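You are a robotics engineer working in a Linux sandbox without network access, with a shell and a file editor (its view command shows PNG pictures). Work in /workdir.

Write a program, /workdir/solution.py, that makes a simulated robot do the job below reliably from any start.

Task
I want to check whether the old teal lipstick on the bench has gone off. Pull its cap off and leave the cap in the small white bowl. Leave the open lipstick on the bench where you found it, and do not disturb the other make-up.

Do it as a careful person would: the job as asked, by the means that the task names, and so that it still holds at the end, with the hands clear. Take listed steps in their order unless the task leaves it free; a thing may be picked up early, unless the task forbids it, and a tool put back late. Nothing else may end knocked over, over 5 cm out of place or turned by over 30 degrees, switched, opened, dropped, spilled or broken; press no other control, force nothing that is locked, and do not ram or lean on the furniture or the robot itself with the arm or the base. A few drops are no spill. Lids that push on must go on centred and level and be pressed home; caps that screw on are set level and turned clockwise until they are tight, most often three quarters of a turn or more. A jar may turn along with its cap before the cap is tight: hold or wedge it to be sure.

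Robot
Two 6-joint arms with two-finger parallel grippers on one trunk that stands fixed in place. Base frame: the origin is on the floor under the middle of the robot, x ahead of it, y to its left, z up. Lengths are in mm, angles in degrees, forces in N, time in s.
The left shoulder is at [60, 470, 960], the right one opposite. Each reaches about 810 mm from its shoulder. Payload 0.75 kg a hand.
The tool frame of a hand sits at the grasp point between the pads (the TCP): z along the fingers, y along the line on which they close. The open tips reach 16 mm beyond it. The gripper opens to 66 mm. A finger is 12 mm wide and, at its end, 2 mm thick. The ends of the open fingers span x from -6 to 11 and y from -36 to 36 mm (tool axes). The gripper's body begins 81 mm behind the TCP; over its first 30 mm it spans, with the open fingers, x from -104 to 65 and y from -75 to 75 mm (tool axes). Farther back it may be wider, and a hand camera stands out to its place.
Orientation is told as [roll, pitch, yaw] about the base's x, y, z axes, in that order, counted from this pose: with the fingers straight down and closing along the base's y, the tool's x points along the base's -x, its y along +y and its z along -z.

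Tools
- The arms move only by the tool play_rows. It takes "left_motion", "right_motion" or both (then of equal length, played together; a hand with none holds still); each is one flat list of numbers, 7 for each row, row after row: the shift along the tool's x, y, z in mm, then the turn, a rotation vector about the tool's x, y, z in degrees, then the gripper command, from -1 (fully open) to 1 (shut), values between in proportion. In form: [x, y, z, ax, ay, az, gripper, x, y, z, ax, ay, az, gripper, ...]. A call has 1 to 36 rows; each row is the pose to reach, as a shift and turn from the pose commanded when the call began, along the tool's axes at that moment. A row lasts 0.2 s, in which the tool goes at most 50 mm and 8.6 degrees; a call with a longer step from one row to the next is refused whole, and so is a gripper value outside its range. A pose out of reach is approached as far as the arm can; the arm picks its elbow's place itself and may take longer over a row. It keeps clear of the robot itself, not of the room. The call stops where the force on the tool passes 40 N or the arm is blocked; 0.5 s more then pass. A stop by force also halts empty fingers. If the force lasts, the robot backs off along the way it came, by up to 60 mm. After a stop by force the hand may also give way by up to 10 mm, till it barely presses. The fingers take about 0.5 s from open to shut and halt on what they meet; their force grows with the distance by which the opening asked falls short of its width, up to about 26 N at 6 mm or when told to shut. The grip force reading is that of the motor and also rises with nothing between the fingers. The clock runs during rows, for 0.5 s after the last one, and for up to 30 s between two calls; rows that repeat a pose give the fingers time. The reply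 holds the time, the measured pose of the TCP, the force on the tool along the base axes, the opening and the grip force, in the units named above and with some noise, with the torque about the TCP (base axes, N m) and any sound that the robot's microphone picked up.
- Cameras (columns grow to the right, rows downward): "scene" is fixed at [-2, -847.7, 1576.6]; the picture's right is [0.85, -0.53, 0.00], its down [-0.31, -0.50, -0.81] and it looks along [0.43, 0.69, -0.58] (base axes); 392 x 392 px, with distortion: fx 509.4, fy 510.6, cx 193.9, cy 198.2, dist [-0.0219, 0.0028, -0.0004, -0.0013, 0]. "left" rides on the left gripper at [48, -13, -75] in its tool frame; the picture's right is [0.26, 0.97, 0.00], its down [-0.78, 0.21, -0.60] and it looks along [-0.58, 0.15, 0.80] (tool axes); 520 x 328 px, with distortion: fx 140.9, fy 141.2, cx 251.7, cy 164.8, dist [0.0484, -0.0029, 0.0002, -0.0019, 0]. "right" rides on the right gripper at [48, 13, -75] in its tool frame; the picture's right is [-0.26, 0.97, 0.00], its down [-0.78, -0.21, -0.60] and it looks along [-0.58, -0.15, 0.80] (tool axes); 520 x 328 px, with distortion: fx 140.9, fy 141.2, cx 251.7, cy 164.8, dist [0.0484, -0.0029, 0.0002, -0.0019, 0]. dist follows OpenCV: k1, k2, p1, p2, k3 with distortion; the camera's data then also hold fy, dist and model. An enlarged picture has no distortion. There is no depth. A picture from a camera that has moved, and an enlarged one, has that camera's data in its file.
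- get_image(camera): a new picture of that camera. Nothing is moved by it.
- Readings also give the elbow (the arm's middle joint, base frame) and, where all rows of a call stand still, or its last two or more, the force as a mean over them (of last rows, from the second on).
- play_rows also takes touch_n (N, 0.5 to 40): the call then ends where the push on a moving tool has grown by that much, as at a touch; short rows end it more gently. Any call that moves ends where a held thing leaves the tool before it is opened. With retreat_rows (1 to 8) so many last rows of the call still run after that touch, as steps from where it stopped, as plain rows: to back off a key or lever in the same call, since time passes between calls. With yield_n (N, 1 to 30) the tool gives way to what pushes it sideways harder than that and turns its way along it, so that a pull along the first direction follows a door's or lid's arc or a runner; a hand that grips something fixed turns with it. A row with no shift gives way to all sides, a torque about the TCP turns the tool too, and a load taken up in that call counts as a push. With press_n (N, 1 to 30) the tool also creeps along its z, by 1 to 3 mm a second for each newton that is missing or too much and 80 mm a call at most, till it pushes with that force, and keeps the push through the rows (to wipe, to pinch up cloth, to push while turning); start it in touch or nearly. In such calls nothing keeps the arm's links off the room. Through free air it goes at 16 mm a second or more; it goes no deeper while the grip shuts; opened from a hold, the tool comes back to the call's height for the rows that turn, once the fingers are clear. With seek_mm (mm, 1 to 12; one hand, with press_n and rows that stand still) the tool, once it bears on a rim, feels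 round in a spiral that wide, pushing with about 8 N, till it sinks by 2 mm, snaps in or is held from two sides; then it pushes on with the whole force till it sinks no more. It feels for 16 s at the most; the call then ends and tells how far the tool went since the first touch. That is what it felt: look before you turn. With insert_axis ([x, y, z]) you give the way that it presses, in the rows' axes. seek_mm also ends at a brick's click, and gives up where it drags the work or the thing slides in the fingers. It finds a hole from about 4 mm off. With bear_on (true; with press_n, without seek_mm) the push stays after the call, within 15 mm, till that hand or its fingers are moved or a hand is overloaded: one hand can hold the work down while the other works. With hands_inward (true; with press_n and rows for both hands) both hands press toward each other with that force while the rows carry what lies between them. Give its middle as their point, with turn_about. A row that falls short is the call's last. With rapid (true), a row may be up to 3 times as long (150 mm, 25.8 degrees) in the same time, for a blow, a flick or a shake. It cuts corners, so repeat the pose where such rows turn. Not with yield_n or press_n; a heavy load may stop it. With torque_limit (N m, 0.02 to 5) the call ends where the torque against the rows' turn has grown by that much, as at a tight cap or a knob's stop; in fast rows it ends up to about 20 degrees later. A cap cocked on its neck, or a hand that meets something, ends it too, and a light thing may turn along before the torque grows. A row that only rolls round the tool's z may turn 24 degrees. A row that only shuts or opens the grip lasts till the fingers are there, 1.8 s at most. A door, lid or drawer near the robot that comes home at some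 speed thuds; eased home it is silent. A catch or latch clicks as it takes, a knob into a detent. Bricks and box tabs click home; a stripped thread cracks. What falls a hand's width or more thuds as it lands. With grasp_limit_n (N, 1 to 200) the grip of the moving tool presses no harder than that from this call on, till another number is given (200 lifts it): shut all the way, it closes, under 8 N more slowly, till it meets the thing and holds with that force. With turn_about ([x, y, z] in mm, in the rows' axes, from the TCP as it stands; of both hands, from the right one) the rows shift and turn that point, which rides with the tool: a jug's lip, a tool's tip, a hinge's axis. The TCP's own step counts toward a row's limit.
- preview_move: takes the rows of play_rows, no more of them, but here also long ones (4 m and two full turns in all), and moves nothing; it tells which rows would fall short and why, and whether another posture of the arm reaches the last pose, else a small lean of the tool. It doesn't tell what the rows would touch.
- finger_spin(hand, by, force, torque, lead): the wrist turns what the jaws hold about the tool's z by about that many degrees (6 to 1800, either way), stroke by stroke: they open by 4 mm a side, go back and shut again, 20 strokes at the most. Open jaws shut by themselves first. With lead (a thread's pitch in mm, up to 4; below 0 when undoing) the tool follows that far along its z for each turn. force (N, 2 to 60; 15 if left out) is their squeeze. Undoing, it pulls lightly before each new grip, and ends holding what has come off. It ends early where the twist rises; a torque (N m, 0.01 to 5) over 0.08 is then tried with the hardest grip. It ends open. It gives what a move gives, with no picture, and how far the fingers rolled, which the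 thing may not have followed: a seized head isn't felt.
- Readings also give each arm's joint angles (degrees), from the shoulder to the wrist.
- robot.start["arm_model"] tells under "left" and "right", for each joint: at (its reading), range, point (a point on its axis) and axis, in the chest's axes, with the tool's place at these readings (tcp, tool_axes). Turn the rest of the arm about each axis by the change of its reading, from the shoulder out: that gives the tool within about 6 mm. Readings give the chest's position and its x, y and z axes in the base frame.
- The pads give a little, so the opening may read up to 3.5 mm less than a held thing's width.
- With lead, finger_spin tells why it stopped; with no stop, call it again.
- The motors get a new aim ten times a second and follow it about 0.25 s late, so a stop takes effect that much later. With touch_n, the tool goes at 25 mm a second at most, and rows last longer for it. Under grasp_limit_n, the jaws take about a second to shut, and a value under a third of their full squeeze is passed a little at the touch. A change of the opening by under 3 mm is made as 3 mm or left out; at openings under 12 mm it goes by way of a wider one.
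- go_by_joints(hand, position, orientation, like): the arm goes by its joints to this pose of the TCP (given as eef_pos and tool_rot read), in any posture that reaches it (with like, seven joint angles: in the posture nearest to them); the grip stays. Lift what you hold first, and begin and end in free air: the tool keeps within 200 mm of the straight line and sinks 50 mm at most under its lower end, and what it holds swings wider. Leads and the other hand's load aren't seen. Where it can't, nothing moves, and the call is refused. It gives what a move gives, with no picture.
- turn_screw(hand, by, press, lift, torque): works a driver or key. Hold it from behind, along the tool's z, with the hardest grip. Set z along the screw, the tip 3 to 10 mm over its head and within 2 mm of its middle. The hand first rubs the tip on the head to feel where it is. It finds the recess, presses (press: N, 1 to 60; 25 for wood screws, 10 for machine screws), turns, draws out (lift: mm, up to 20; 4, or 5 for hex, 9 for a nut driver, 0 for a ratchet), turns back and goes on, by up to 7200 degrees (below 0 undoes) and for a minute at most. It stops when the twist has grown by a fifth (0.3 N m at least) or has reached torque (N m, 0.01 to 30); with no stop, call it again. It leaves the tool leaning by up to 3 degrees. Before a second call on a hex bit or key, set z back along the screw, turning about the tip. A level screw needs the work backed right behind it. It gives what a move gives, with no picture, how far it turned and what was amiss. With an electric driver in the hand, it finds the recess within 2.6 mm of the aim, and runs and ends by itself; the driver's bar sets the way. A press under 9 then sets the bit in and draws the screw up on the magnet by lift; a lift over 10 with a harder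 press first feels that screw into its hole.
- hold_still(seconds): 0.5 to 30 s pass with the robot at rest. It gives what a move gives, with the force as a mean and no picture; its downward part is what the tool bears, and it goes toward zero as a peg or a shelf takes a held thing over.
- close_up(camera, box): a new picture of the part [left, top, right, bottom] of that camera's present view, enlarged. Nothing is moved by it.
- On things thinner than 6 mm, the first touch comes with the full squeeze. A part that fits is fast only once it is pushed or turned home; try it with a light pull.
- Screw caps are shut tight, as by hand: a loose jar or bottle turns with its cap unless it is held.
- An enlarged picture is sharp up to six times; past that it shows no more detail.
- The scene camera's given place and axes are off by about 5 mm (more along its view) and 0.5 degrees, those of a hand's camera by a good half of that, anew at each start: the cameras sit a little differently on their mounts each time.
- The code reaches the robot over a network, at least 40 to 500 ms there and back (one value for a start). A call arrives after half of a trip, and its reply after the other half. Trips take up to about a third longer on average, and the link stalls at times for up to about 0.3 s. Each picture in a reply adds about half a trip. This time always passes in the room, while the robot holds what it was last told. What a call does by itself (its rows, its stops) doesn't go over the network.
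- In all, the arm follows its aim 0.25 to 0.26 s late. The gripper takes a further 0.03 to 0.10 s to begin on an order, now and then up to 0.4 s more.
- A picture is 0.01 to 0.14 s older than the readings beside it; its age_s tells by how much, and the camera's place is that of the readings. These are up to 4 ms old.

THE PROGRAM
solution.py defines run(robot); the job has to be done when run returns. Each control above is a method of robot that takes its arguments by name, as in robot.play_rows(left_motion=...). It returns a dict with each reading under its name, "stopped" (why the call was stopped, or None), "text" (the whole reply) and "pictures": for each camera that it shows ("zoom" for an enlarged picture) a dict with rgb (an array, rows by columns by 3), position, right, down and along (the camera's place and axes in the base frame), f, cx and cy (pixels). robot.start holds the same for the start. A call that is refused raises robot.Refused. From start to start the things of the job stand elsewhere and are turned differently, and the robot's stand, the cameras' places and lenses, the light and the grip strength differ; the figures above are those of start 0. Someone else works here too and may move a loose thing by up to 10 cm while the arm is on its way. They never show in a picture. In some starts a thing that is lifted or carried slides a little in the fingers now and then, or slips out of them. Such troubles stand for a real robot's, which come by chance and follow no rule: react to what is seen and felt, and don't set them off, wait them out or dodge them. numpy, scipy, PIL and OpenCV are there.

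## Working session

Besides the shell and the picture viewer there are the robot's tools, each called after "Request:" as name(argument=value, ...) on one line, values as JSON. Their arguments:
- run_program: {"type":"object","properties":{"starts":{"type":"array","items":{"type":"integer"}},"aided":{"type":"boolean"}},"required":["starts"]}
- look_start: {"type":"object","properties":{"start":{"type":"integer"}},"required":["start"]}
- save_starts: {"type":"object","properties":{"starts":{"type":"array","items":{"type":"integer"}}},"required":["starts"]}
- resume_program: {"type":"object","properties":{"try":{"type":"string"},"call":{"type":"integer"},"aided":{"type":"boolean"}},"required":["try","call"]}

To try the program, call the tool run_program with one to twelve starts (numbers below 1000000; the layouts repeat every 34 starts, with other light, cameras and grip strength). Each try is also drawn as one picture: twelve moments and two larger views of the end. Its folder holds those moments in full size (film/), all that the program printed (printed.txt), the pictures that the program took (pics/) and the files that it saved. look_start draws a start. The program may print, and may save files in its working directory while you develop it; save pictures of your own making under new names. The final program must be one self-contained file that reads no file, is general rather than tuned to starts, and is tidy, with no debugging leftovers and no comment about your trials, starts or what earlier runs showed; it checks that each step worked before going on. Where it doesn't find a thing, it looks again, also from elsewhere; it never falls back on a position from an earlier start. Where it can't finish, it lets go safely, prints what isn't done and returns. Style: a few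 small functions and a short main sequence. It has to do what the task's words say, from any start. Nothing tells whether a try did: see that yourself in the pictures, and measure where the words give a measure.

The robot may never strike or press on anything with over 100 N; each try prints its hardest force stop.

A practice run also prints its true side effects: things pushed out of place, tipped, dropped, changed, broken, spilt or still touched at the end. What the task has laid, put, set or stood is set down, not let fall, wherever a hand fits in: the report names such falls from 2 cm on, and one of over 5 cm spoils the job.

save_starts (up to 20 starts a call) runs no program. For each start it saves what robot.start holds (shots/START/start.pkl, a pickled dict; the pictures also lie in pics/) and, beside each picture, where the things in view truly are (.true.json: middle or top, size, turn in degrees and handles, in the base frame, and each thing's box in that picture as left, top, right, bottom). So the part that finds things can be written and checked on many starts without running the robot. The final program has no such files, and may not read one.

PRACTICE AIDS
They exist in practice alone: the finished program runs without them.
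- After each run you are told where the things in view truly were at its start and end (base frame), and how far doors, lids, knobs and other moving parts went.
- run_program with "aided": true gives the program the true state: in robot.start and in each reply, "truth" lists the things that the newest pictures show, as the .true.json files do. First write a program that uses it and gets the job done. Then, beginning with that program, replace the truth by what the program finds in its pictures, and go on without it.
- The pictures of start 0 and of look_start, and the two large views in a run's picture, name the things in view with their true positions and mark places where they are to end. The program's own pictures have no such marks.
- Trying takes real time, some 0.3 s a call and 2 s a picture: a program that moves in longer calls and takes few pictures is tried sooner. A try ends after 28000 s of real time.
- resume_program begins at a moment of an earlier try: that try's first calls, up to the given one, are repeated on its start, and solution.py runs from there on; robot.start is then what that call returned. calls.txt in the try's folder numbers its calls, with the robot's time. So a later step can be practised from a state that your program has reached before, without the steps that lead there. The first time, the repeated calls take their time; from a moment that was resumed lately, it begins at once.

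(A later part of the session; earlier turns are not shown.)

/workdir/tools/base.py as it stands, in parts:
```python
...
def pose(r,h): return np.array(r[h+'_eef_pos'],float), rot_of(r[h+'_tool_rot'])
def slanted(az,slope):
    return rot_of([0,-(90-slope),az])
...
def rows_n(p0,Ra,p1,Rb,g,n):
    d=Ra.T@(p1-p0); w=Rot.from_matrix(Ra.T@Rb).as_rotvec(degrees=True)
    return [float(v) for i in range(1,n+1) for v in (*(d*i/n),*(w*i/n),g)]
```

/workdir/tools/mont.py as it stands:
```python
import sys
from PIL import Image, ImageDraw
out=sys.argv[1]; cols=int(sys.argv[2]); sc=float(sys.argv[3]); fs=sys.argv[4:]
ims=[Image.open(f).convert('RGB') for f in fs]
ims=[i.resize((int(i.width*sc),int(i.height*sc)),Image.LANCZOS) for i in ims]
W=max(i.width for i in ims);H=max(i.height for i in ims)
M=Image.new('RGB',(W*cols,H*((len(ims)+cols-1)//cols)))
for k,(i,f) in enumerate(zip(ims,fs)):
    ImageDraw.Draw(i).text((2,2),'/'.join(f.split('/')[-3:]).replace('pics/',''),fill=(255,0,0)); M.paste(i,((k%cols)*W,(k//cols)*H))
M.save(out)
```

Request:
run_program(starts=[8], aided=true)

```text
start 8: the program ran to its end; ended at 39 s after 46 calls; force stops 0; side effects: drawer old is still touched; drawer old/cap is still touched; picture: runs/009_start8/film.png
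truly, at the start (base frame, mm): lipstick middle [530.0, -7.0, 749.0], turned -45.0 degrees; small bowl middle [588.0, -141.0, 756.0], turned 47.0 degrees; lipstick middle [523.0, 184.0, 745.0], turned -7.0 degrees; lipstick middle [523.0, 129.0, 744.0], turned -111.0 degrees; lipstick cap middle [530.0, -7.0, 787.0], turned -45.0 degrees; lipstick cap middle [527.0, 221.0, 745.0], turned -7.0 degrees; lipstick cap middle [558.0, 115.0, 744.0], turned -111.0 degrees; lipstick middle [568.0, 289.0, 745.0], turned -78.0 degrees; left bench drawer middle [334.0, 217.0, 631.0], slid to 0.0 (shut 0.0, open 320.0); lip cream tube middle [481.0, 399.0, 745.0], turned -123.0 degrees; lip cream tube cap middle [525.0, 370.0, 745.0], turned -123.0 degrees; lipstick middle [624.0, 69.0, 745.0], turned -64.0 degrees; lipstick cap middle [605.0, 296.0, 745.0], turned -78.0 degrees; lipstick cap middle [658.0, 86.0, 745.0], turned -64.0 degrees
truly, at the end (base frame, mm): lipstick middle [521.0, -16.0, 750.0], turned -47.0 degrees; small bowl middle [588.0, -141.0, 756.0], turned 47.0 degrees; lipstick cap middle [520.0, -13.0, 788.0], turned -44.0 degrees; lipstick middle [624.0, 69.0, 745.0], turned -64.0 degrees; lipstick cap middle [558.0, 115.0, 744.0], turned -111.0 degrees; lipstick cap middle [658.0, 86.0, 745.0], turned -64.0 degrees; lip gloss middle [757.0, -45.0, 743.0], turned -72.0 degrees; lipstick cap middle [751.0, 85.0, 745.0], turned -173.0 degrees; lipstick middle [747.0, 122.0, 745.0], turned -173.0 degrees; lip gloss cap middle [779.0, -38.0, 743.0], turned -72.0 degrees; lip gloss middle [837.0, 10.0, 743.0], turned -115.0 degrees; lip liner cap middle [740.0, 220.0, 741.0], turned -131.0 degrees; lipstick cap middle [605.0, 296.0, 745.0], turned -78.0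 degrees; lip liner middle [700.0, 254.0, 740.0], turned -131.0 degrees; left bench drawer middle [334.0, 217.0, 631.0], slid to 0.0 (shut 0.0, open 320.0); liquid lipstick cap middle [823.0, -124.0, 743.0], turned -21.0 degrees
truly, parts that move: left bench drawer slides from 0 (shut) to 320 (open) mm: 0 at the start, 0 to 0 on the way, 0 at the end
6, -0.8] w=21.4 gf=32.7 stop=None 
PIC pull1 left [('lipstick', [531.0, -7.0, 750.0], 4, [22.0, 22.0, 28.0], [735.0, 765.0]), ('lipstick cap', [529.0, -6.0, 787.0], 4, [22.0, 22.0, 46.0], [764.0, 811.0])]
   t=30.4 right p=[538.1, -21.1, 812.6] r=[1.1, -52.8, 77.3] F=[19.4, 3.9, -3.9] w=21.4 gf=33.0 stop=None 
PIC pull2 left [('lipstick', [530.0, -8.0, 750.0], 4, [22.0, 22.0, 28.0], [735.0, 765.0]), ('lipstick cap', [528.0, -6.0, 787.0], 4, [22.0, 22.0, 46.0], [764.0, 811.0])]
   t=31.8 right p=[537.0, -22.0, 812.6] r=[1.5, -52.3, 77.1] F=[25.6, 8.6, -8.0] w=21.1 gf=33.3 stop=None 
PIC pull3 left [('lipstick', [529.0, -9.0, 750.0], 4, [22.0, 22.0, 28.0], [735.0, 765.0]), ('lipstick cap', [527.0, -7.0, 787.0], 4, [22.0, 22.0, 46.0], [764.0, 811.0])]
   t=33.2 right p=[535.1, -23.1, 812.8] r=[1.8, -51.8, 77.1] F=[24.0, 7.1, -9.1] w=21.1 gf=33.5 stop=None 
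PIC pull4 left [('lipstick', [527.0, -10.0, 750.0], 4, [22.0, 22.0, 28.0], [735.0, 765.0]), ('lipstick cap', [525.0, -9.0, 788.0], 4, [22.0, 22.0, 46.0], [764.0, 811.0])]
   t=34.5 right p=[533.9, -23.5, 812.5] r=[2.0, -51.4, 77.1] F=[26.4, 7.5, -11.7] w=21.1 gf=33.1 stop=None 
PIC pull5 left [('lipstick', [526.0, -11.0, 750.0], 4, [22.0, 22.0, 28.0], [735.0, 765.0]), ('lipstick cap', [524.0, -9.0, 788.0], 4, [22.0, 22.0, 46.0], [764.0, 811.0])]
   t=36.0 right p=[531.9, -25.0, 812.9] r=[2.4, -50.8, 77.0] F=[24.2, 7.5, -15.5] w=21.1 gf=33.1 stop=None 
PIC pull6 left [('lipstick', [524.0, -13.0, 750.0], 4, [22.0, 22.0, 28.0], [735.0, 765.0]), ('lipstick cap', [522.0, -11.0, 788.0], 4, [22.0, 22.0, 46.0], [764.0, 811.0])]
   t=37.4 right p=[530.9, -25.6, 812.9] r=[2.7, -50.4, 76.9] F=[27.2, 10.2, -18.0] w=21.1 gf=32.7 stop=None 
PIC pull7 left [('lipstick', [523.0, -14.0, 750.0], 4, [22.0, 22.0, 28.0], [735.0, 765.0]), ('lipstick cap', [521.0, -12.0, 788.0], 5, [22.0, 22.0, 46.0], [764.0, 812.0])]
   t=38.7 right p=[529.6, -26.4, 813.1] r=[3.3, -50.0, 76.5] F=[27.3, 10.0, -19.8] w=21.1 gf=33.4 stop=None 
PIC pull8 left [('lipstick', [522.0, -16.0, 750.0], 5, [22.0, 22.0, 28.0], [735.0, 765.0]), ('lipstick cap', [520.0, -13.0, 788.0], 5, [22.0, 22.0, 46.0], [764.0, 812.0])]
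PIC off right [('lipstick', [521.0, -16.0, 750.0], 5, [22.0, 22.0, 28.0], [735.0, 765.0]), ('lipstick cap', [520.0, -13.0, 788.0], 5, [22.0, 22.0, 46.0], [764.0, 812.0])]
PIC off scene [('lipstick', [521.0, -16.0, 750.0], 5, [22.0, 22.0, 28.0], [735.0, 766.0]), ('lipstick cap', [520.0, -13.0, 788.0], 5, [22.0, 22.0, 46.0], [764.0, 812.0])]
```

```bash
cd /workdir; d=$(ls -d runs/* | tail -1); cat $d/printed.txt; python3 tools/mont.py view/a.png 4 0.9 $(ls $d/pics/*.png | tail -n +4)
```

```text
   t=3.9 left p=[517.5, 49.6, 868.0] r=[-0.2, -48.0, -79.8] F=[-17.2, 8.4, 3.2] w=66.0 gf=0.1 stop=None 
   err [-2.4 -0.7  4.1]
   t=7.7 right p=[516.1, -69.9, 893.2] r=[0.5, -53.0, 79.5] F=[-14.7, -7.6, 2.1] w=66.0 gf=0.1 stop=None 
   err [-2.9 -0.3  2.7]
PIC far left [('lipstick', [530.0, -7.0, 749.0], 0, [22.0, 22.0, 28.0], [735.0, 763.0]), ('lipstick cap', [530.0, -7.0, 787.0], 0, [22.0, 22.0, 46.0], [764.0, 810.0])]
PIC far right [('lipstick', [530.0, -7.0, 749.0], 0, [22.0, 22.0, 28.0], [735.0, 763.0]), ('lipstick cap', [530.0, -7.0, 787.0], 0, [22.0, 22.0, 46.0], [764.0, 810.0])]
   t=9.4 right p=[525.2, -51.1, 835.2] r=[0.1, -53.4, 80.1] F=[-11.8, -8.9, 5.4] w=66.0 gf=0.0 stop=None 
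   err [ 2.8 -1.2 -0.3]
PIC near right [('lipstick', [530.0, -7.0, 749.0], 0, [22.0, 22.0, 28.0], [735.0, 763.0]), ('lipstick cap', [530.0, -7.0, 787.0], 0, [22.0, 22.0, 46.0], [764.0, 810.0])]
   t=10.6 right p=[514.9, -74.5, 837.9] r=[1.6, -52.0, 78.6] F=[14.6, 9.7, -8.5] w=66.0 gf=0.0 stop=None 
   err [ -2.7   3.  -18.7]
   t=12.0 left p=[524.9, 35.5, 787.6] r=[-0.2, -47.9, -79.9] F=[-13.8, 10.1, 6.2] w=66.0 gf=0.1 stop=None 
   t=12.8 left p=[522.7, 31.4, 786.2] r=[0.2, -48.0, -80.5] F=[-11.2, 8.2, 6.5] w=66.0 gf=0.0 stop=None 
   err [-0.4 -0.6 -0.9]
PIC near left [('lipstick', [530.0, -7.0, 749.0], 0, [22.0, 22.0, 28.0], [735.0, 763.0]), ('lipstick cap', [530.0, -7.0, 787.0], 0, [22.0, 22.0, 46.0], [764.0, 810.0])]
   t=14.9 left p=[529.3, -1.6, 756.2] r=[0.2, -47.9, -80.0] F=[-16.1, 12.8, 7.3] w=66.0 gf=0.1 stop=None 
   t=15.7 left p=[529.8, -2.4, 756.5] r=[0.2, -48.0, -80.1] F=[-17.2, 11.3, 8.0] w=66.0 gf=0.0 stop=None 
   t=16.6 left p=[529.4, -2.6, 756.3] r=[0.0, -48.1, -80.0] F=[6.2, -4.3, 0.2] w=66.0 gf=0.1 stop=None 
   err [ 0.5 -1.7 -0.7]
PIC at left [('lipstick', [530.0, -7.0, 749.0], 0, [22.0, 22.0, 28.0], [735.0, 763.0]), ('lipstick cap', [530.0, -7.0, 787.0], 0, [22.0, 22.0, 46.0], [764.0, 810.0])]
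   t=18.4 left p=[528.5, -2.2, 755.4] r=[-0.5, -48.1, -79.5] F=[4.1, -2.7, 1.5] w=20.6 gf=32.7 stop=None 
PIC shut left [('lipstick', [534.0, -7.0, 750.0], 1, [22.0, 22.0, 28.0], [735.0, 764.0]), ('lipstick cap', [534.0, -7.0, 788.0], 1, [22.0, 22.0, 46.0], [764.0, 811.0])]
   t=19.6 right p=[525.7, -47.1, 850.6] r=[-1.7, -53.9, 81.6] F=[-13.0, -10.0, 4.5] w=43.9 gf=0.1 stop=None 
   t=20.5 right p=[523.9, -45.1, 833.1] r=[-0.1, -53.0, 79.9] F=[-12.7, -9.7, 5.5] w=43.9 gf=0.0 stop=None 
   err [0.8 0.9 0.6]
PIC near2 right [('lipstick', [533.0, -7.0, 749.0], 1, [22.0, 22.0, 28.0], [735.0, 764.0]), ('lipstick cap', [534.0, -7.0, 787.0], 1, [22.0, 22.0, 46.0], [764.0, 810.0])]
   t=22.3 right p=[535.1, -19.1, 811.8] r=[-0.5, -53.1, 79.7] F=[-15.0, -15.2, 9.3] w=44.2 gf=1.0 stop=None 
   t=23.5 right p=[535.7, -18.2, 811.9] r=[-1.0, -53.2, 80.1] F=[-11.6, -15.6, 10.0] w=44.2 gf=0.0 stop=None 
   t=24.5 right p=[535.8, -17.9, 811.9] r=[-1.1, -53.5, 80.3] F=[6.7, -5.7, 7.5] w=43.9 gf=0.3 stop=None 
   err [ 7.1 -3.4  3.5]
PIC at right [('lipstick', [535.0, -4.0, 749.0], 1, [22.0, 22.0, 28.0], [735.0, 764.0]), ('lipstick cap', [535.0, -4.0, 787.0], 1, [22.0, 22.0, 46.0], [764.0, 810.0])]
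   t=26.1 right p=[540.1, -20.2, 812.7] r=[-0.2, -53.7, 78.4] F=[3.6, -7.5, 7.2] w=21.6 gf=33.1 stop=None 
PIC shut right [('lipstick', [532.0, -6.0, 750.0], 3, [22.0, 22.0, 28.0], [735.0, 765.0]), ('lipstick cap', [530.0, -5.0, 787.0], 4, [22.0, 22.0, 46.0], [764.0, 811.0])]
PIC shut scene [('lipstick', [532.0, -6.0, 750.0], 3, [22.0, 22.0, 28.0], [735.0, 765.0]), ('lipstick cap', [530.0, -5.0, 787.0], 4, [22.0, 22.0, 46.0], [764.0, 811.0])]
   t=27.6 right p=[539.9, -20.2, 812.7] r=[0.6, -53.6, 77.5] F=[6.7, -4.9, 4.4] w=21.4 gf=33.4 stop=None 
PIC pull0 left [('lipstick', [531.0, -6.0, 750.0], 4, [22.0, 22.0, 28.0], [735.0, 765.0]), ('lipstick cap', [529.0, -5.0, 787.0], 4, [22.0, 22.0, 46.0], [764.0, 811.0])]
   t=29.0 right p=[538.8, -20.4, 812.7] r=[0.8, -53.3, 77.4] F=[18.3, 3.6, -0.8] w=21.4 gf=32.7 stop=None 
PIC pull1 left [('lipstick', [531.0, -7.0, 750.0], 4, [22.0, 22.0, 28.0], [735.0, 765.0]), ('lipstick cap', [529.0, -6.0, 787.0], 4, [22.0, 22.0, 46.0], [764.0, 811.0])]
   t=30.4 right p=[538.1, -21.1, 812.6] r=[1.1, -52.8, 77.3] F=[19.4, 3.9, -3.9] w=21.4 gf=33.0 stop=None 
PIC pull2 left [('lipstick', [530.0, -8.0, 750.0], 4, [22.0, 22.0, 28.0], [735.0, 765.0]), ('lipstick cap', [528.0, -6.0, 787.0], 4, [22.0, 22.0, 46.0], [764.0, 811.0])]
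   t=31.8 right p=[537.0, -22.0, 812.6] r=[1.5, -52.3, 77.1] F=[25.6, 8.6, -8.0] w=21.1 gf=33.3 stop=None 
PIC pull3 left [('lipstick', [529.0, -9.0, 750.0], 4, [22.0, 22.0, 28.0], [735.0, 765.0]), ('lipstick cap', [527.0, -7.0, 787.0], 4, [22.0, 22.0, 46.0], [764.0, 811.0])]
   t=33.2 right p=[535.1, -23.1, 812.8] r=[1.8, -51.8, 77.1] F=[24.0, 7.1, -9.1] w=21.1 gf=33.5 stop=None 
PIC pull4 left [('lipstick', [527.0, -10.0, 750.0], 4, [22.0, 22.0, 28.0], [735.0, 765.0]), ('lipstick cap', [525.0, -9.0, 788.0], 4, [22.0, 22.0, 46.0], [764.0, 811.0])]
   t=34.5 right p=[533.9, -23.5, 812.5] r=[2.0, -51.4, 77.1] F=[26.4, 7.5, -11.7] w=21.1 gf=33.1 stop=None 
PIC pull5 left [('lipstick', [526.0, -11.0, 750.0], 4, [22.0, 22.0, 28.0], [735.0, 765.0]), ('lipstick cap', [524.0, -9.0, 788.0], 4, [22.0, 22.0, 46.0], [764.0, 811.0])]
   t=36.0 right p=[531.9, -25.0, 812.9] r=[2.4, -50.8, 77.0] F=[24.2, 7.5, -15.5] w=21.1 gf=33.1 stop=None 
PIC pull6 left [('lipstick', [524.0, -13.0, 750.0], 4, [22.0, 22.0, 28.0], [735.0, 765.0]), ('lipstick cap', [522.0, -11.0, 788.0], 4, [22.0, 22.0, 46.0], [764.0, 811.0])]
   t=37.4 right p=[530.9, -25.6, 812.9] r=[2.7, -50.4, 76.9] F=[27.2, 10.2, -18.0] w=21.1 gf=32.7 stop=None 
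PIC pull7 left [('lipstick', [523.0, -14.0, 750.0], 4, [22.0, 22.0, 28.0], [735.0, 765.0]), ('lipstick cap', [521.0, -12.0, 788.0], 5, [22.0, 22.0, 46.0], [764.0, 812.0])]
   t=38.7 right p=[529.6, -26.4, 813.1] r=[3.3, -50.0, 76.5] F=[27.3, 10.0, -19.8] w=21.1 gf=33.4 stop=None 
PIC pull8 left [('lipstick', [522.0, -16.0, 750.0], 5, [22.0, 22.0, 28.0], [735.0, 765.0]), ('lipstick cap', [520.0, -13.0, 788.0], 5, [22.0, 22.0, 46.0], [764.0, 812.0])]
PIC off right [('lipstick', [521.0, -16.0, 750.0], 5, [22.0, 22.0, 28.0], [735.0, 765.0]), ('lipstick cap', [520.0, -13.0, 788.0], 5, [22.0, 22.0, 46.0], [764.0, 812.0])]
PIC off scene [('lipstick', [521.0, -16.0, 750.0], 5, [22.0, 22.0, 28.0], [735.0, 766.0]), ('lipstick cap', [520.0, -13.0, 788.0], 5, [22.0, 22.0, 46.0], [764.0, 812.0])]
```

View /workdir/view/a.png

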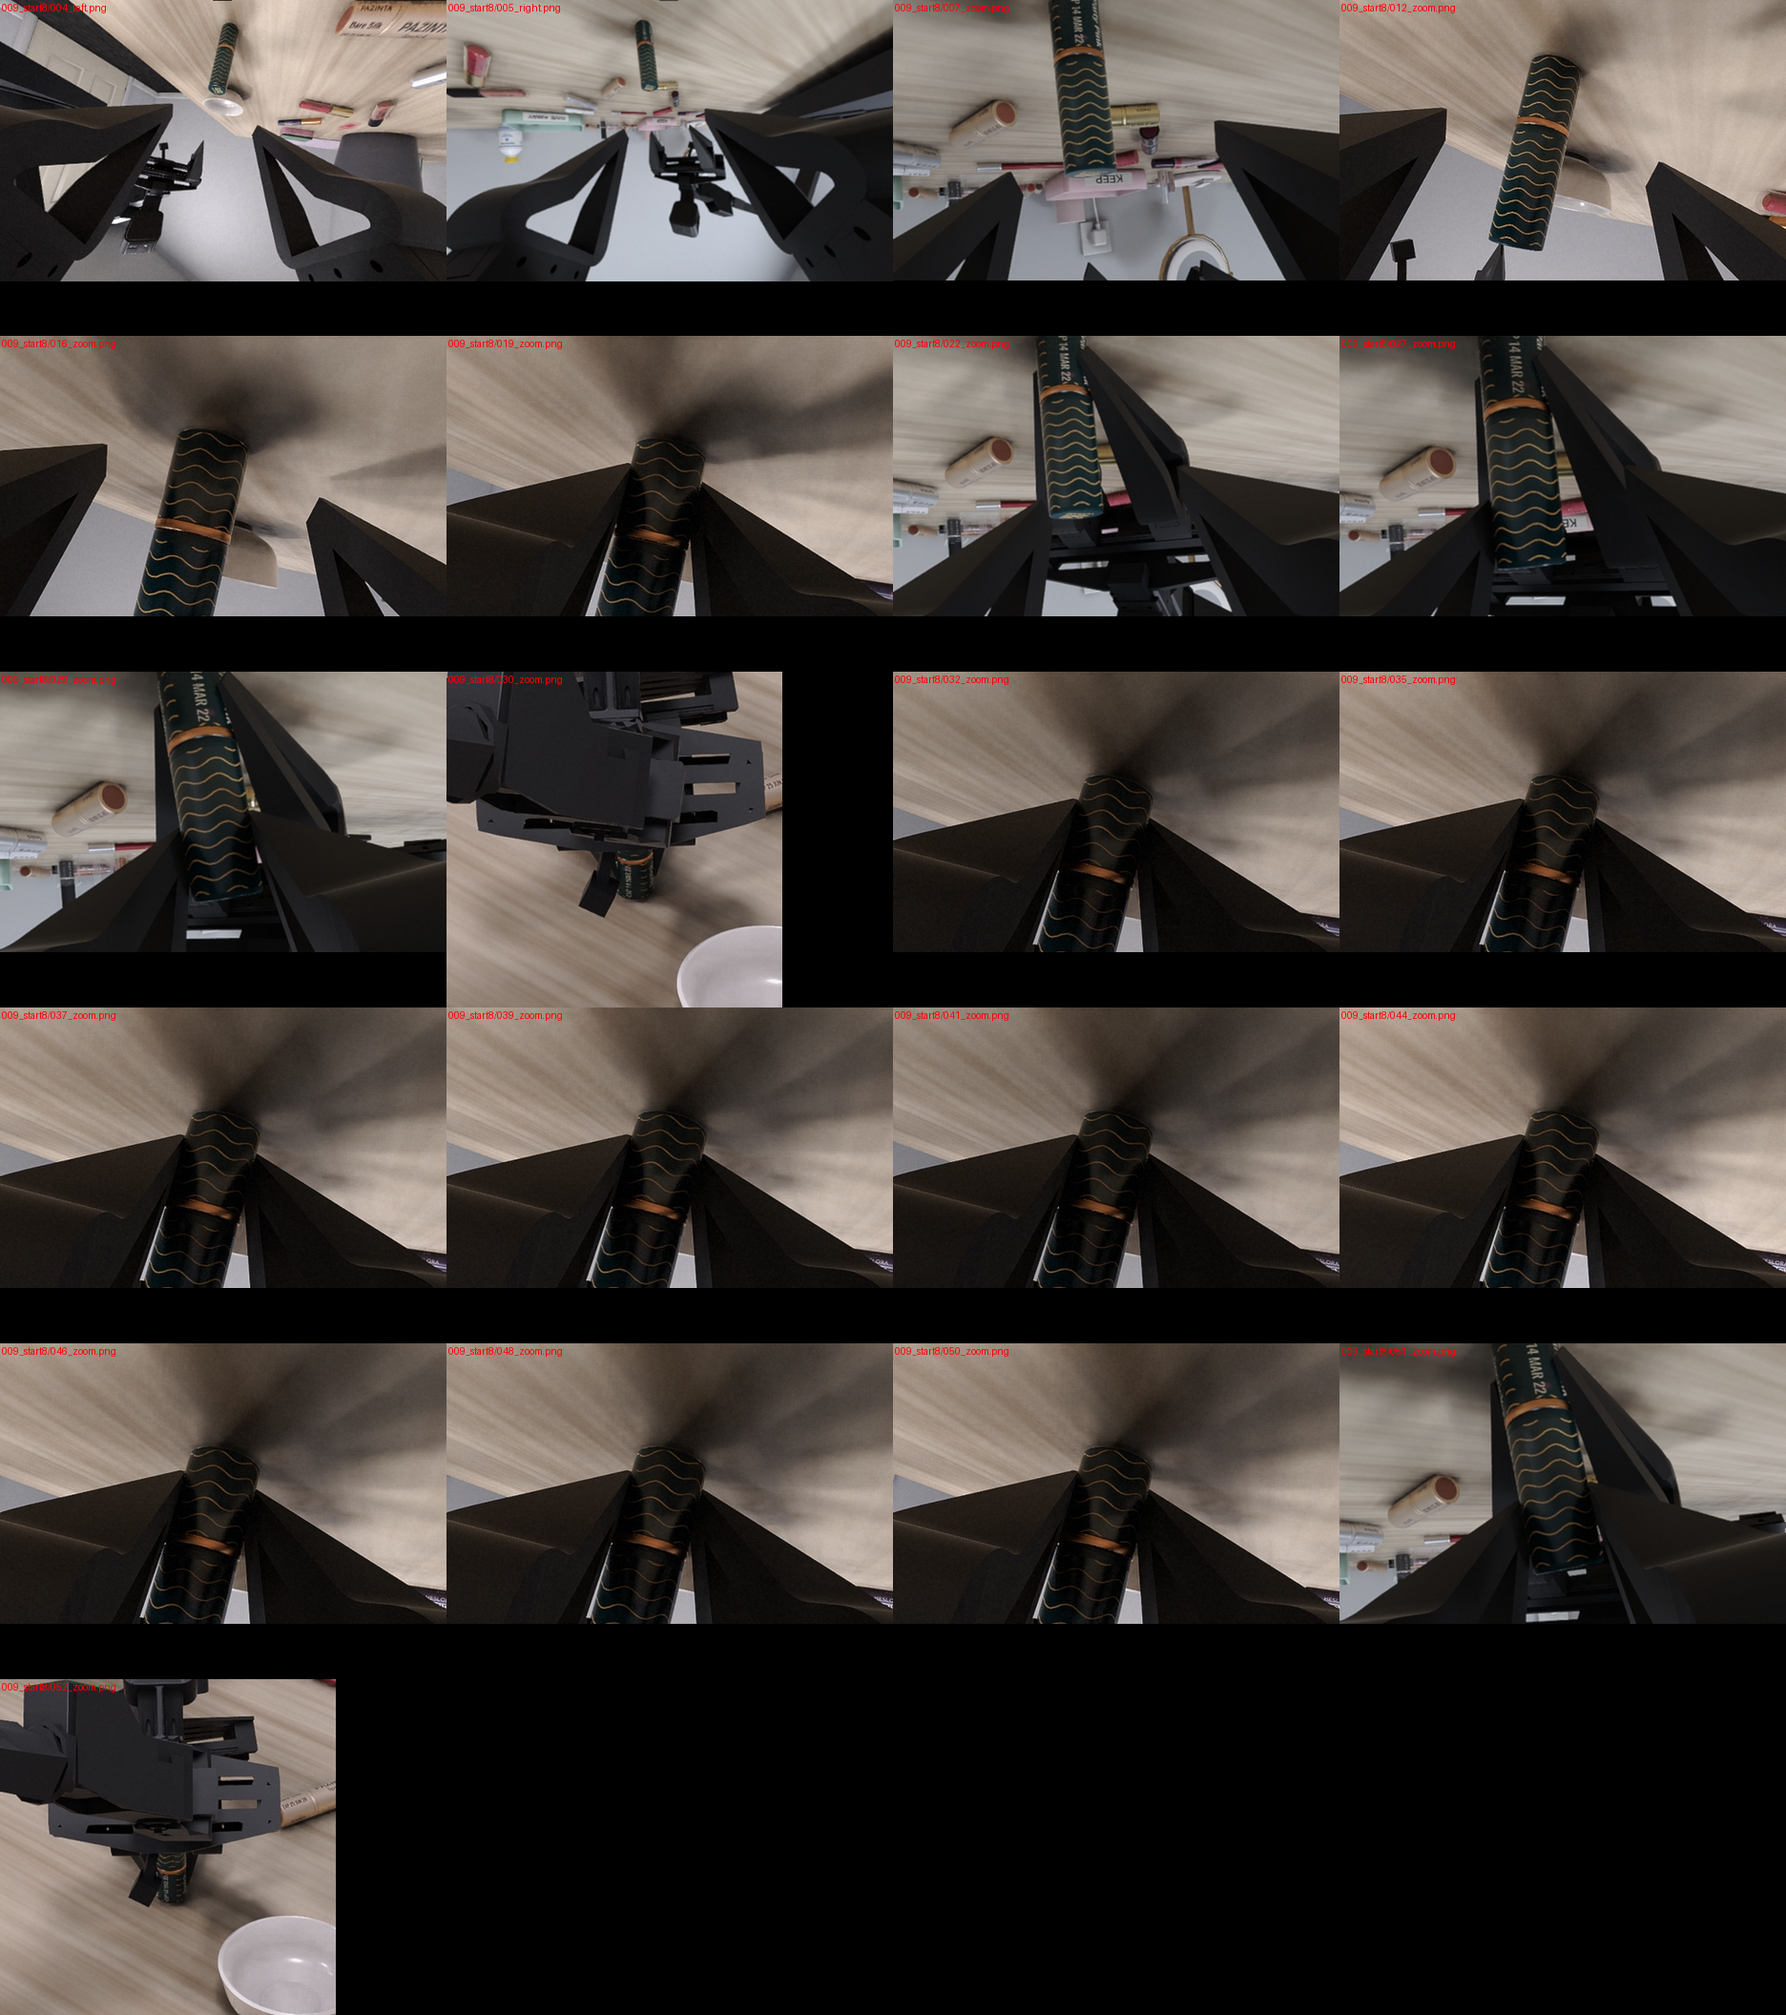

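```bash
cd /workdir; cat > tools/exp2.py <<'E'
def run(robot):
    r=robot.start; log=[]; rng=np.random.default_rng(1)
    cmd={h:pose(r,h) for h in('left','right')}
    def rec(r): log.append(({h:cmd[h] for h in cmd},{k:v for k,v in r.items() if k not in('pictures','truth')}))
    rec(r)
    for k in range(70):
        mot={}
        for h,s in(('left',1),('right',-1)):
            if k%14==0:
                c=np.array([rng.uniform(420,540),s*rng.uniform(110,200),rng.uniform(900,960)]); A=slanted(-s*rng.uniform(60,85),rng.uniform(35,55))
                cmd[h+'0']=(c,A)
            c,A=cmd[h+'0']; m=rng.choice([0.3,1])
            p=c+rng.uniform(-25,25,3)*m; R=Rot.from_rotvec(rng.uniform(-6,6,3)*m,degrees=True).as_matrix()@A
            rows=rows_n(*cmd[h],p,R,-1,16 if k%14==0 else 3); rows+=rows[-7:]*(3 if k%2 else 0)
            mot[h+'_motion']=rows; cmd[h]=(p,R)
        r=robot.play_rows(**mot); rec(r)
        if r['stopped'] or 'reach' in r['text']: print(k,r['text'])
        if k%10==0: r=robot.hold_still(seconds=1.5); rec(r)
    print(r['text'])
    pickle.dump((robot.start['arm_model'],log),open('id.pkl','wb'))
E
cat tools/base.py tools/exp2.py > solution.py
```

```text
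(no output)
```

Request:
run_program(starts=[8,3], aided=true)

```text
start 8: the program ran to its end; ended at 136 s after 77 calls; force stops 0; side effects: none; picture: runs/010_start8/film.png
truly, at the start (base frame, mm): lipstick middle [530.0, -7.0, 749.0], turned -45.0 degrees; small bowl middle [588.0, -141.0, 756.0], turned 47.0 degrees; lipstick middle [523.0, 184.0, 745.0], turned -7.0 degrees; lipstick middle [523.0, 129.0, 744.0], turned -111.0 degrees; lipstick cap middle [530.0, -7.0, 787.0], turned -45.0 degrees; lipstick cap middle [527.0, 221.0, 745.0], turned -7.0 degrees; lipstick cap middle [558.0, 115.0, 744.0], turned -111.0 degrees; lipstick middle [568.0, 289.0, 745.0], turned -78.0 degrees; left bench drawer middle [334.0, 217.0, 631.0], slid to 0.0 (shut 0.0, open 320.0); lip cream tube middle [481.0, 399.0, 745.0], turned -123.0 degrees; lip cream tube cap middle [525.0, 370.0, 745.0], turned -123.0 degrees; lipstick middle [624.0, 69.0, 745.0], turned -64.0 degrees; lipstick cap middle [605.0, 296.0, 745.0], turned -78.0 degrees; lipstick cap middle [658.0, 86.0, 745.0], turned -64.0 degrees
truly, at the end (base frame, mm): lipstick middle [530.0, -7.0, 749.0], turned -45.0 degrees; small bowl middle [588.0, -141.0, 756.0], turned 47.0 degrees; lipstick cap middle [530.0, -7.0, 787.0], turned -45.0 degrees; lipstick middle [523.0, 184.0, 745.0], turned -7.0 degrees; lipstick cap middle [527.0, 221.0, 745.0], turned -7.0 degrees; lipstick middle [523.0, 129.0, 744.0], turned -111.0 degrees; lipstick cap middle [558.0, 115.0, 744.0], turned -111.0 degrees; lipstick middle [568.0, 289.0, 745.0], turned -78.0 degrees; lip cream tube cap middle [525.0, 370.0, 745.0], turned -123.0 degrees; lipstick cap middle [605.0, 296.0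, 745.0], turned -78.0 degrees; lip cream tube middle [481.0, 399.0, 745.0], turned -123.0 degrees; lipstick middle [624.0, 69.0, 745.0], turned -64.0 degrees; left bench drawer middle [334.0, 217.0, 631.0], slid to 0.0 (shut 0.0, open 320.0); lipstick cap middle [658.0, 86.0, 745.0], turned -64.0 degrees; lip liner middle [700.0, 254.0, 740.0], turned -131.0 degrees; lip colour pan middle [428.0, 499.0, 741.0], turned -51.0 degrees
truly, parts that move: left bench drawer slides from 0 (shut) to 320 (open) mm: 0 at the start, 0 to 0 on the way, 0 at the end
time: 135.8
left_eef_pos: [429.3, 200.4, 923.8]
left_tool_rot: [-5.3, -32.8, -81.8]
left_ft_force: [-4.4, 3.1, -6.3]
left_mean force: [-4.45, 2.25, -5.8]
left_torque: [-0.13, -0.31, 0.22]
left_gripper_width: 66.0
left_gripper_force: 0.1
left_joint angles: [23.3, 16.1, 0.0, 101.9, 38.2, 55.1, -80.6]
left_elbow: [189.0, 414.2, 1231.8]
right_eef_pos: [443.5, -134.8, 901.4]
right_tool_rot: [-2.7, -39.3, 83.6]
right_ft_force: [14.6, 7.6, -3.6]
right_mean force: [14.61, 7.12, -3.71]
right_torque: [-0.07, 0.33, 0.31]
right_gripper_width: 66.0
right_gripper_force: 0.0
right_joint angles: [30.3, 21.4, 0.0, 101.3, 48.3, 40.0, -85.8]
right_elbow: [201.9, -387.0, 1218.2]
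left joints allow a turn about the tool's z of: [90.0, -250.0]
right joints allow a turn about the tool's z of: [260.0, -90.0]
chest position: [0.2, 0.1, 960.0]
chest axes: [[1.0, 0.0, 0.0], [0.0, 1.0, 0.0], [0.0, 0.0, 1.0]]

start 3: the program ran to its end; ended at 132 s after 77 calls; force stops 0; side effects: none; picture: runs/010_start3/film.png
truly, at the start (base frame, mm): lipstick middle [530.0, -7.0, 749.0], turned -45.0 degrees; small bowl middle [599.0, -216.0, 756.0], turned 2.0 degrees; lipstick cap middle [530.0, -7.0, 787.0], turned -45.0 degrees; lipstick middle [523.0, 129.0, 744.0], turned -111.0 degrees; lipstick middle [523.0, 184.0, 745.0], turned -7.0 degrees; lipstick cap middle [527.0, 221.0, 745.0], turned -7.0 degrees; lipstick cap middle [558.0, 115.0, 744.0], turned -111.0 degrees; lipstick middle [568.0, 289.0, 745.0], turned -78.0 degrees; lipstick middle [624.0, 69.0, 745.0], turned -64.0 degrees; left bench drawer middle [334.0, 217.0, 631.0], slid to 0.0 (shut 0.0, open 320.0); lip cream tube cap middle [525.0, 370.0, 745.0], turned -123.0 degrees; lip cream tube middle [481.0, 399.0, 745.0], turned -123.0 degrees; lipstick cap middle [658.0, 86.0, 745.0], turned -64.0 degrees; lipstick cap middle [605.0, 296.0, 745.0], turned -78.0 degrees
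truly, at the end (base frame, mm): lipstick middle [530.0, -7.0, 749.0], turned -45.0 degrees; small bowl middle [599.0, -216.0, 756.0], turned 2.0 degrees; lipstick cap middle [530.0, -7.0, 787.0], turned -45.0 degrees; lipstick middle [523.0, 184.0, 745.0], turned -7.0 degrees; lipstick cap middle [527.0, 221.0, 745.0], turned -7.0 degrees; lipstick middle [523.0, 129.0, 744.0], turned -111.0 degrees; lipstick cap middle [558.0, 115.0, 744.0], turned -111.0 degrees; lipstick middle [568.0, 289.0, 745.0], turned -78.0 degrees; lip cream tube cap middle [525.0, 370.0, 745.0], turned -123.0 degrees; lipstick cap middle [605.0, 296.0, 745.0], turned -78.0 degrees; lip cream tube middle [481.0, 399.0, 745.0], turned -123.0 degrees; lipstick middle [624.0, 69.0, 745.0], turned -64.0 degrees; left bench drawer middle [334.0, 217.0, 631.0], slid to 0.0 (shut 0.0, open 320.0); lipstick cap middle [658.0, 86.0, 745.0], turned -64.0 degrees; lip liner middle [700.0, 254.0, 740.0], turned -131.0 degrees; lip colour pan middle [428.0, 499.0, 741.0], turned -51.0 degrees
truly, parts that move: left bench drawer slides from 0 (shut) to 320 (open) mm: 0 at the start, 0 to 0 on the way, 0 at the end
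time: 132.1
left_eef_pos: [429.7, 200.1, 925.4]
left_tool_rot: [-5.0, -33.0, -81.8]
left_ft_force: [-7.0, 3.4, -6.2]
left_mean force: [-7.03, 2.97, -5.51]
left_torque: [-0.1, -0.36, 0.27]
left_gripper_width: 66.1
left_gripper_force: 0.0
left_joint angles: [23.4, 15.8, 0.0, 102.0, 38.3, 54.9, -80.6]
left_elbow: [188.0, 414.9, 1231.9]
right_eef_pos: [443.7, -134.4, 900.7]
right_tool_rot: [-2.8, -39.2, 83.7]
right_ft_force: [15.3, 7.3, -3.4]
right_mean force: [15.25, 7.46, -3.96]
right_torque: [-0.12, 0.32, 0.32]
right_gripper_width: 66.1
right_gripper_force: 0.0
right_joint angles: [30.4, 21.5, 0.0, 101.2, 48.1, 39.8, -85.6]
right_elbow: [202.9, -385.9, 1216.9]
left joints allow a turn about the tool's z of: [90.0, -250.0]
right joints allow a turn about the tool's z of: [260.0, -90.0]
chest position: [0.0, -0.1, 960.0]
chest axes: [[1.0, 0.0, 0.0], [0.0, 1.0, 0.0], [0.0, 0.0, 1.0]]
```

```bash
cd /workdir; python3 -c "import matplotlib" ; cat > tools/idfit.py <<'E'
import sys; sys.path.insert(0,'tools')
from base import *
J6=[0,1,3,4,5,6]
def fk(m,q):
    R=np.eye(3); t=np.zeros(3); ax=[];pt=[]
    for k,j in enumerate(J6):
        a=np.array(m['axis'][j]);a/=np.linalg.norm(a);p=np.array(m['point'][j])
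        ax.append(R@a);pt.append(R@p+t)
        Q=Rot.from_rotvec(a*np.radians(q[k]-m['at'][j])).as_matrix()
        t=R@(p-Q@p)+t; R=R@Q
    x=R@m['tcp']+t; ax=np.array(ax)
    return x+[0,0,960],R@Rot.from_matrix(np.array(m['tool_axes']).T).as_matrix(),np.vstack([np.cross(ax,x-np.array(pt)).T,ax.T])
def ik(m,q,p,R):
    q=np.array(q,float)
    for i in range(20):
        x,A,J=fk(m,q); q+=np.degrees(np.linalg.solve(J,np.r_[p-x,Rot.from_matrix(R@A.T).as_rotvec()]))
    return q
if __name__=='__main__':
  canv=np.full((4*300,6*300,3),255,'u1');row=0;ALL=[]
  for f in sys.argv[1:]:
    M,log=pickle.load(open(f,'rb'))
    for h in('left','right'):
        m=M[h];E=[];T=[];Q=[];fe=[]
        for c,r in log:
            q=np.array(r[h+'_joint angles'])[J6]; p,R=pose(r,h); x,A,J=fk(m,q); fe.append(x-p)
            q=ik(m,q,p,R); qc=ik(m,q,*c[h])
            T.append(J.T@np.r_[np.array(r.get(h+'_mean force',r[h+'_ft_force']))/1000,r[h+'_torque']]);E.append(qc-q);Q.append(q)
        E=np.array(E)[1:];T=np.array(T)[1:];Q=np.array(Q);dQ=np.diff(Q,axis=0);ALL.append((h,m,Q[1:],dQ,E,T))
        print(f,h,'fk err',np.abs(fe).max(0).round(2))
        for j in range(6):
            A=np.c_[T[:,j],np.ones(len(E))];s=np.linalg.lstsq(A,E[:,j],rcond=None)[0]
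            up=dQ[:,j]>0.4;dn=dQ[:,j]<-0.4
            print(j,'K %.1f off %.2f res %.2f'%(57.3/s[0],s[1],(E[:,j]-A@s).std()),'e up %.2f+-%.2f dn %.2f+-%.2f'%(E[up,j].mean(),E[up,j].std(),E[dn,j].mean(),E[dn,j].std()),'T up %.2f dn %.2f'%(T[up,j].mean(),T[dn,j].mean()))
            cv2.rectangle(canv,(j*300,row*300),(j*300+300,row*300+300),(0,0,0))
            for e,t,d in zip(E[:,j],T[:,j],dQ[:,j]):
                cv2.circle(canv,(int(j*300+150+e*60),int(row*300+150-t/np.abs(T[:,j]).max()*140)),2,(255,0,0) if d>.3 else (0,0,255) if d<-.3 else (0,160,0),-1)
        row+=1
  cv2.imwrite('view/a.png',canv); pickle.dump(ALL,open('view/id_all.pkl','wb'))
E
python3 tools/idfit.py runs/010_start8/id.pkl runs/010_start3/id.pkl
```

```text
runs/010_start8/id.pkl left fk err [0.54 0.57 0.79]
0 K -1668.5 off -0.01 res 0.20 e up 0.18+-0.09 dn -0.20+-0.13 T up -0.63 dn 0.51
1 K -107.5 off 0.12 res 0.60 e up 0.71+-0.14 dn -1.42+-0.18 T up -0.32 dn 1.91
2 K -478.2 off -0.11 res 0.20 e up 0.21+-0.27 dn -0.53+-0.20 T up -2.78 dn 3.38
3 K 674.3 off -0.34 res 0.31 e up -0.16+-0.28 dn -0.57+-0.19 T up 0.11 dn -0.33
4 K 992.1 off -0.14 res 0.29 e up 0.07+-0.20 dn -0.38+-0.25 T up 0.83 dn -1.08
5 K 37.2 off 0.13 res 0.33 e up 0.33+-0.24 dn -0.09+-0.31 T up 0.03 dn -0.05
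runs/010_start8/id.pkl right fk err [0.61 0.7  0.76]
0 K -1200.0 off 0.09 res 0.19 e up 0.27+-0.10 dn -0.10+-0.11 T up -0.79 dn 0.61
1 K -134.2 off -0.21 res 0.79 e up 0.54+-0.18 dn -1.65+-0.18 T up 0.22 dn 1.38
2 K -459.3 off -0.05 res 0.23 e up 0.35+-0.25 dn -0.56+-0.24 T up -3.07 dn 3.80
3 K 538.7 off -0.58 res 0.38 e up -0.34+-0.32 dn -0.81+-0.29 T up 0.07 dn -0.22
4 K 690.0 off -0.26 res 0.33 e up 0.05+-0.22 dn -0.56+-0.24 T up 1.14 dn -1.01
5 K 31.6 off 0.27 res 0.38 e up 0.45+-0.33 dn 0.07+-0.28 T up 0.01 dn -0.01
runs/010_start3/id.pkl left fk err [0.71 0.6  0.73]
0 K -2208.4 off 0.05 res 0.16 e up 0.19+-0.07 dn -0.12+-0.08 T up -0.54 dn 0.41
1 K -130.1 off 0.06 res 0.68 e up 0.71+-0.12 dn -1.36+-0.16 T up -0.06 dn 1.79
2 K -440.3 off -0.06 res 0.16 e up 0.34+-0.21 dn -0.60+-0.22 T up -3.18 dn 3.89
3 K 589.2 off -0.47 res 0.32 e up -0.31+-0.30 dn -0.70+-0.26 T up 0.16 dn -0.39
4 K 637.2 off -0.28 res 0.27 e up 0.01+-0.17 dn -0.53+-0.20 T up 0.86 dn -1.07
5 K 27.3 off 0.29 res 0.34 e up 0.50+-0.29 dn 0.09+-0.32 T up 0.02 dn -0.04
runs/010_start3/id.pkl right fk err [0.67 0.66 0.82]
0 K -1574.2 off 0.06 res 0.14 e up 0.21+-0.09 dn -0.06+-0.08 T up -0.76 dn 0.52
1 K -122.8 off -0.13 res 0.80 e up 0.64+-0.11 dn -1.72+-0.16 T up 0.10 dn 1.47
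2 K -513.4 off 0.02 res 0.17 e up 0.37+-0.23 dn -0.41+-0.18 T up -3.14 dn 3.80
3 K -2238.8 off -0.41 res 0.35 e up -0.17+-0.28 dn -0.63+-0.28 T up 0.07 dn -0.21
4 K 822.5 off -0.23 res 0.34 e up 0.08+-0.17 dn -0.51+-0.24 T up 0.96 dn -1.03
5 K 34.7 off 0.20 res 0.37 e up 0.40+-0.34 dn -0.04+-0.26 T up 0.02 dn -0.03Traceback (most recent call last):
  File "<string>", line 1, in <module>
    import matplotlib
ModuleNotFoundError: No module named 'matplotlib'
```

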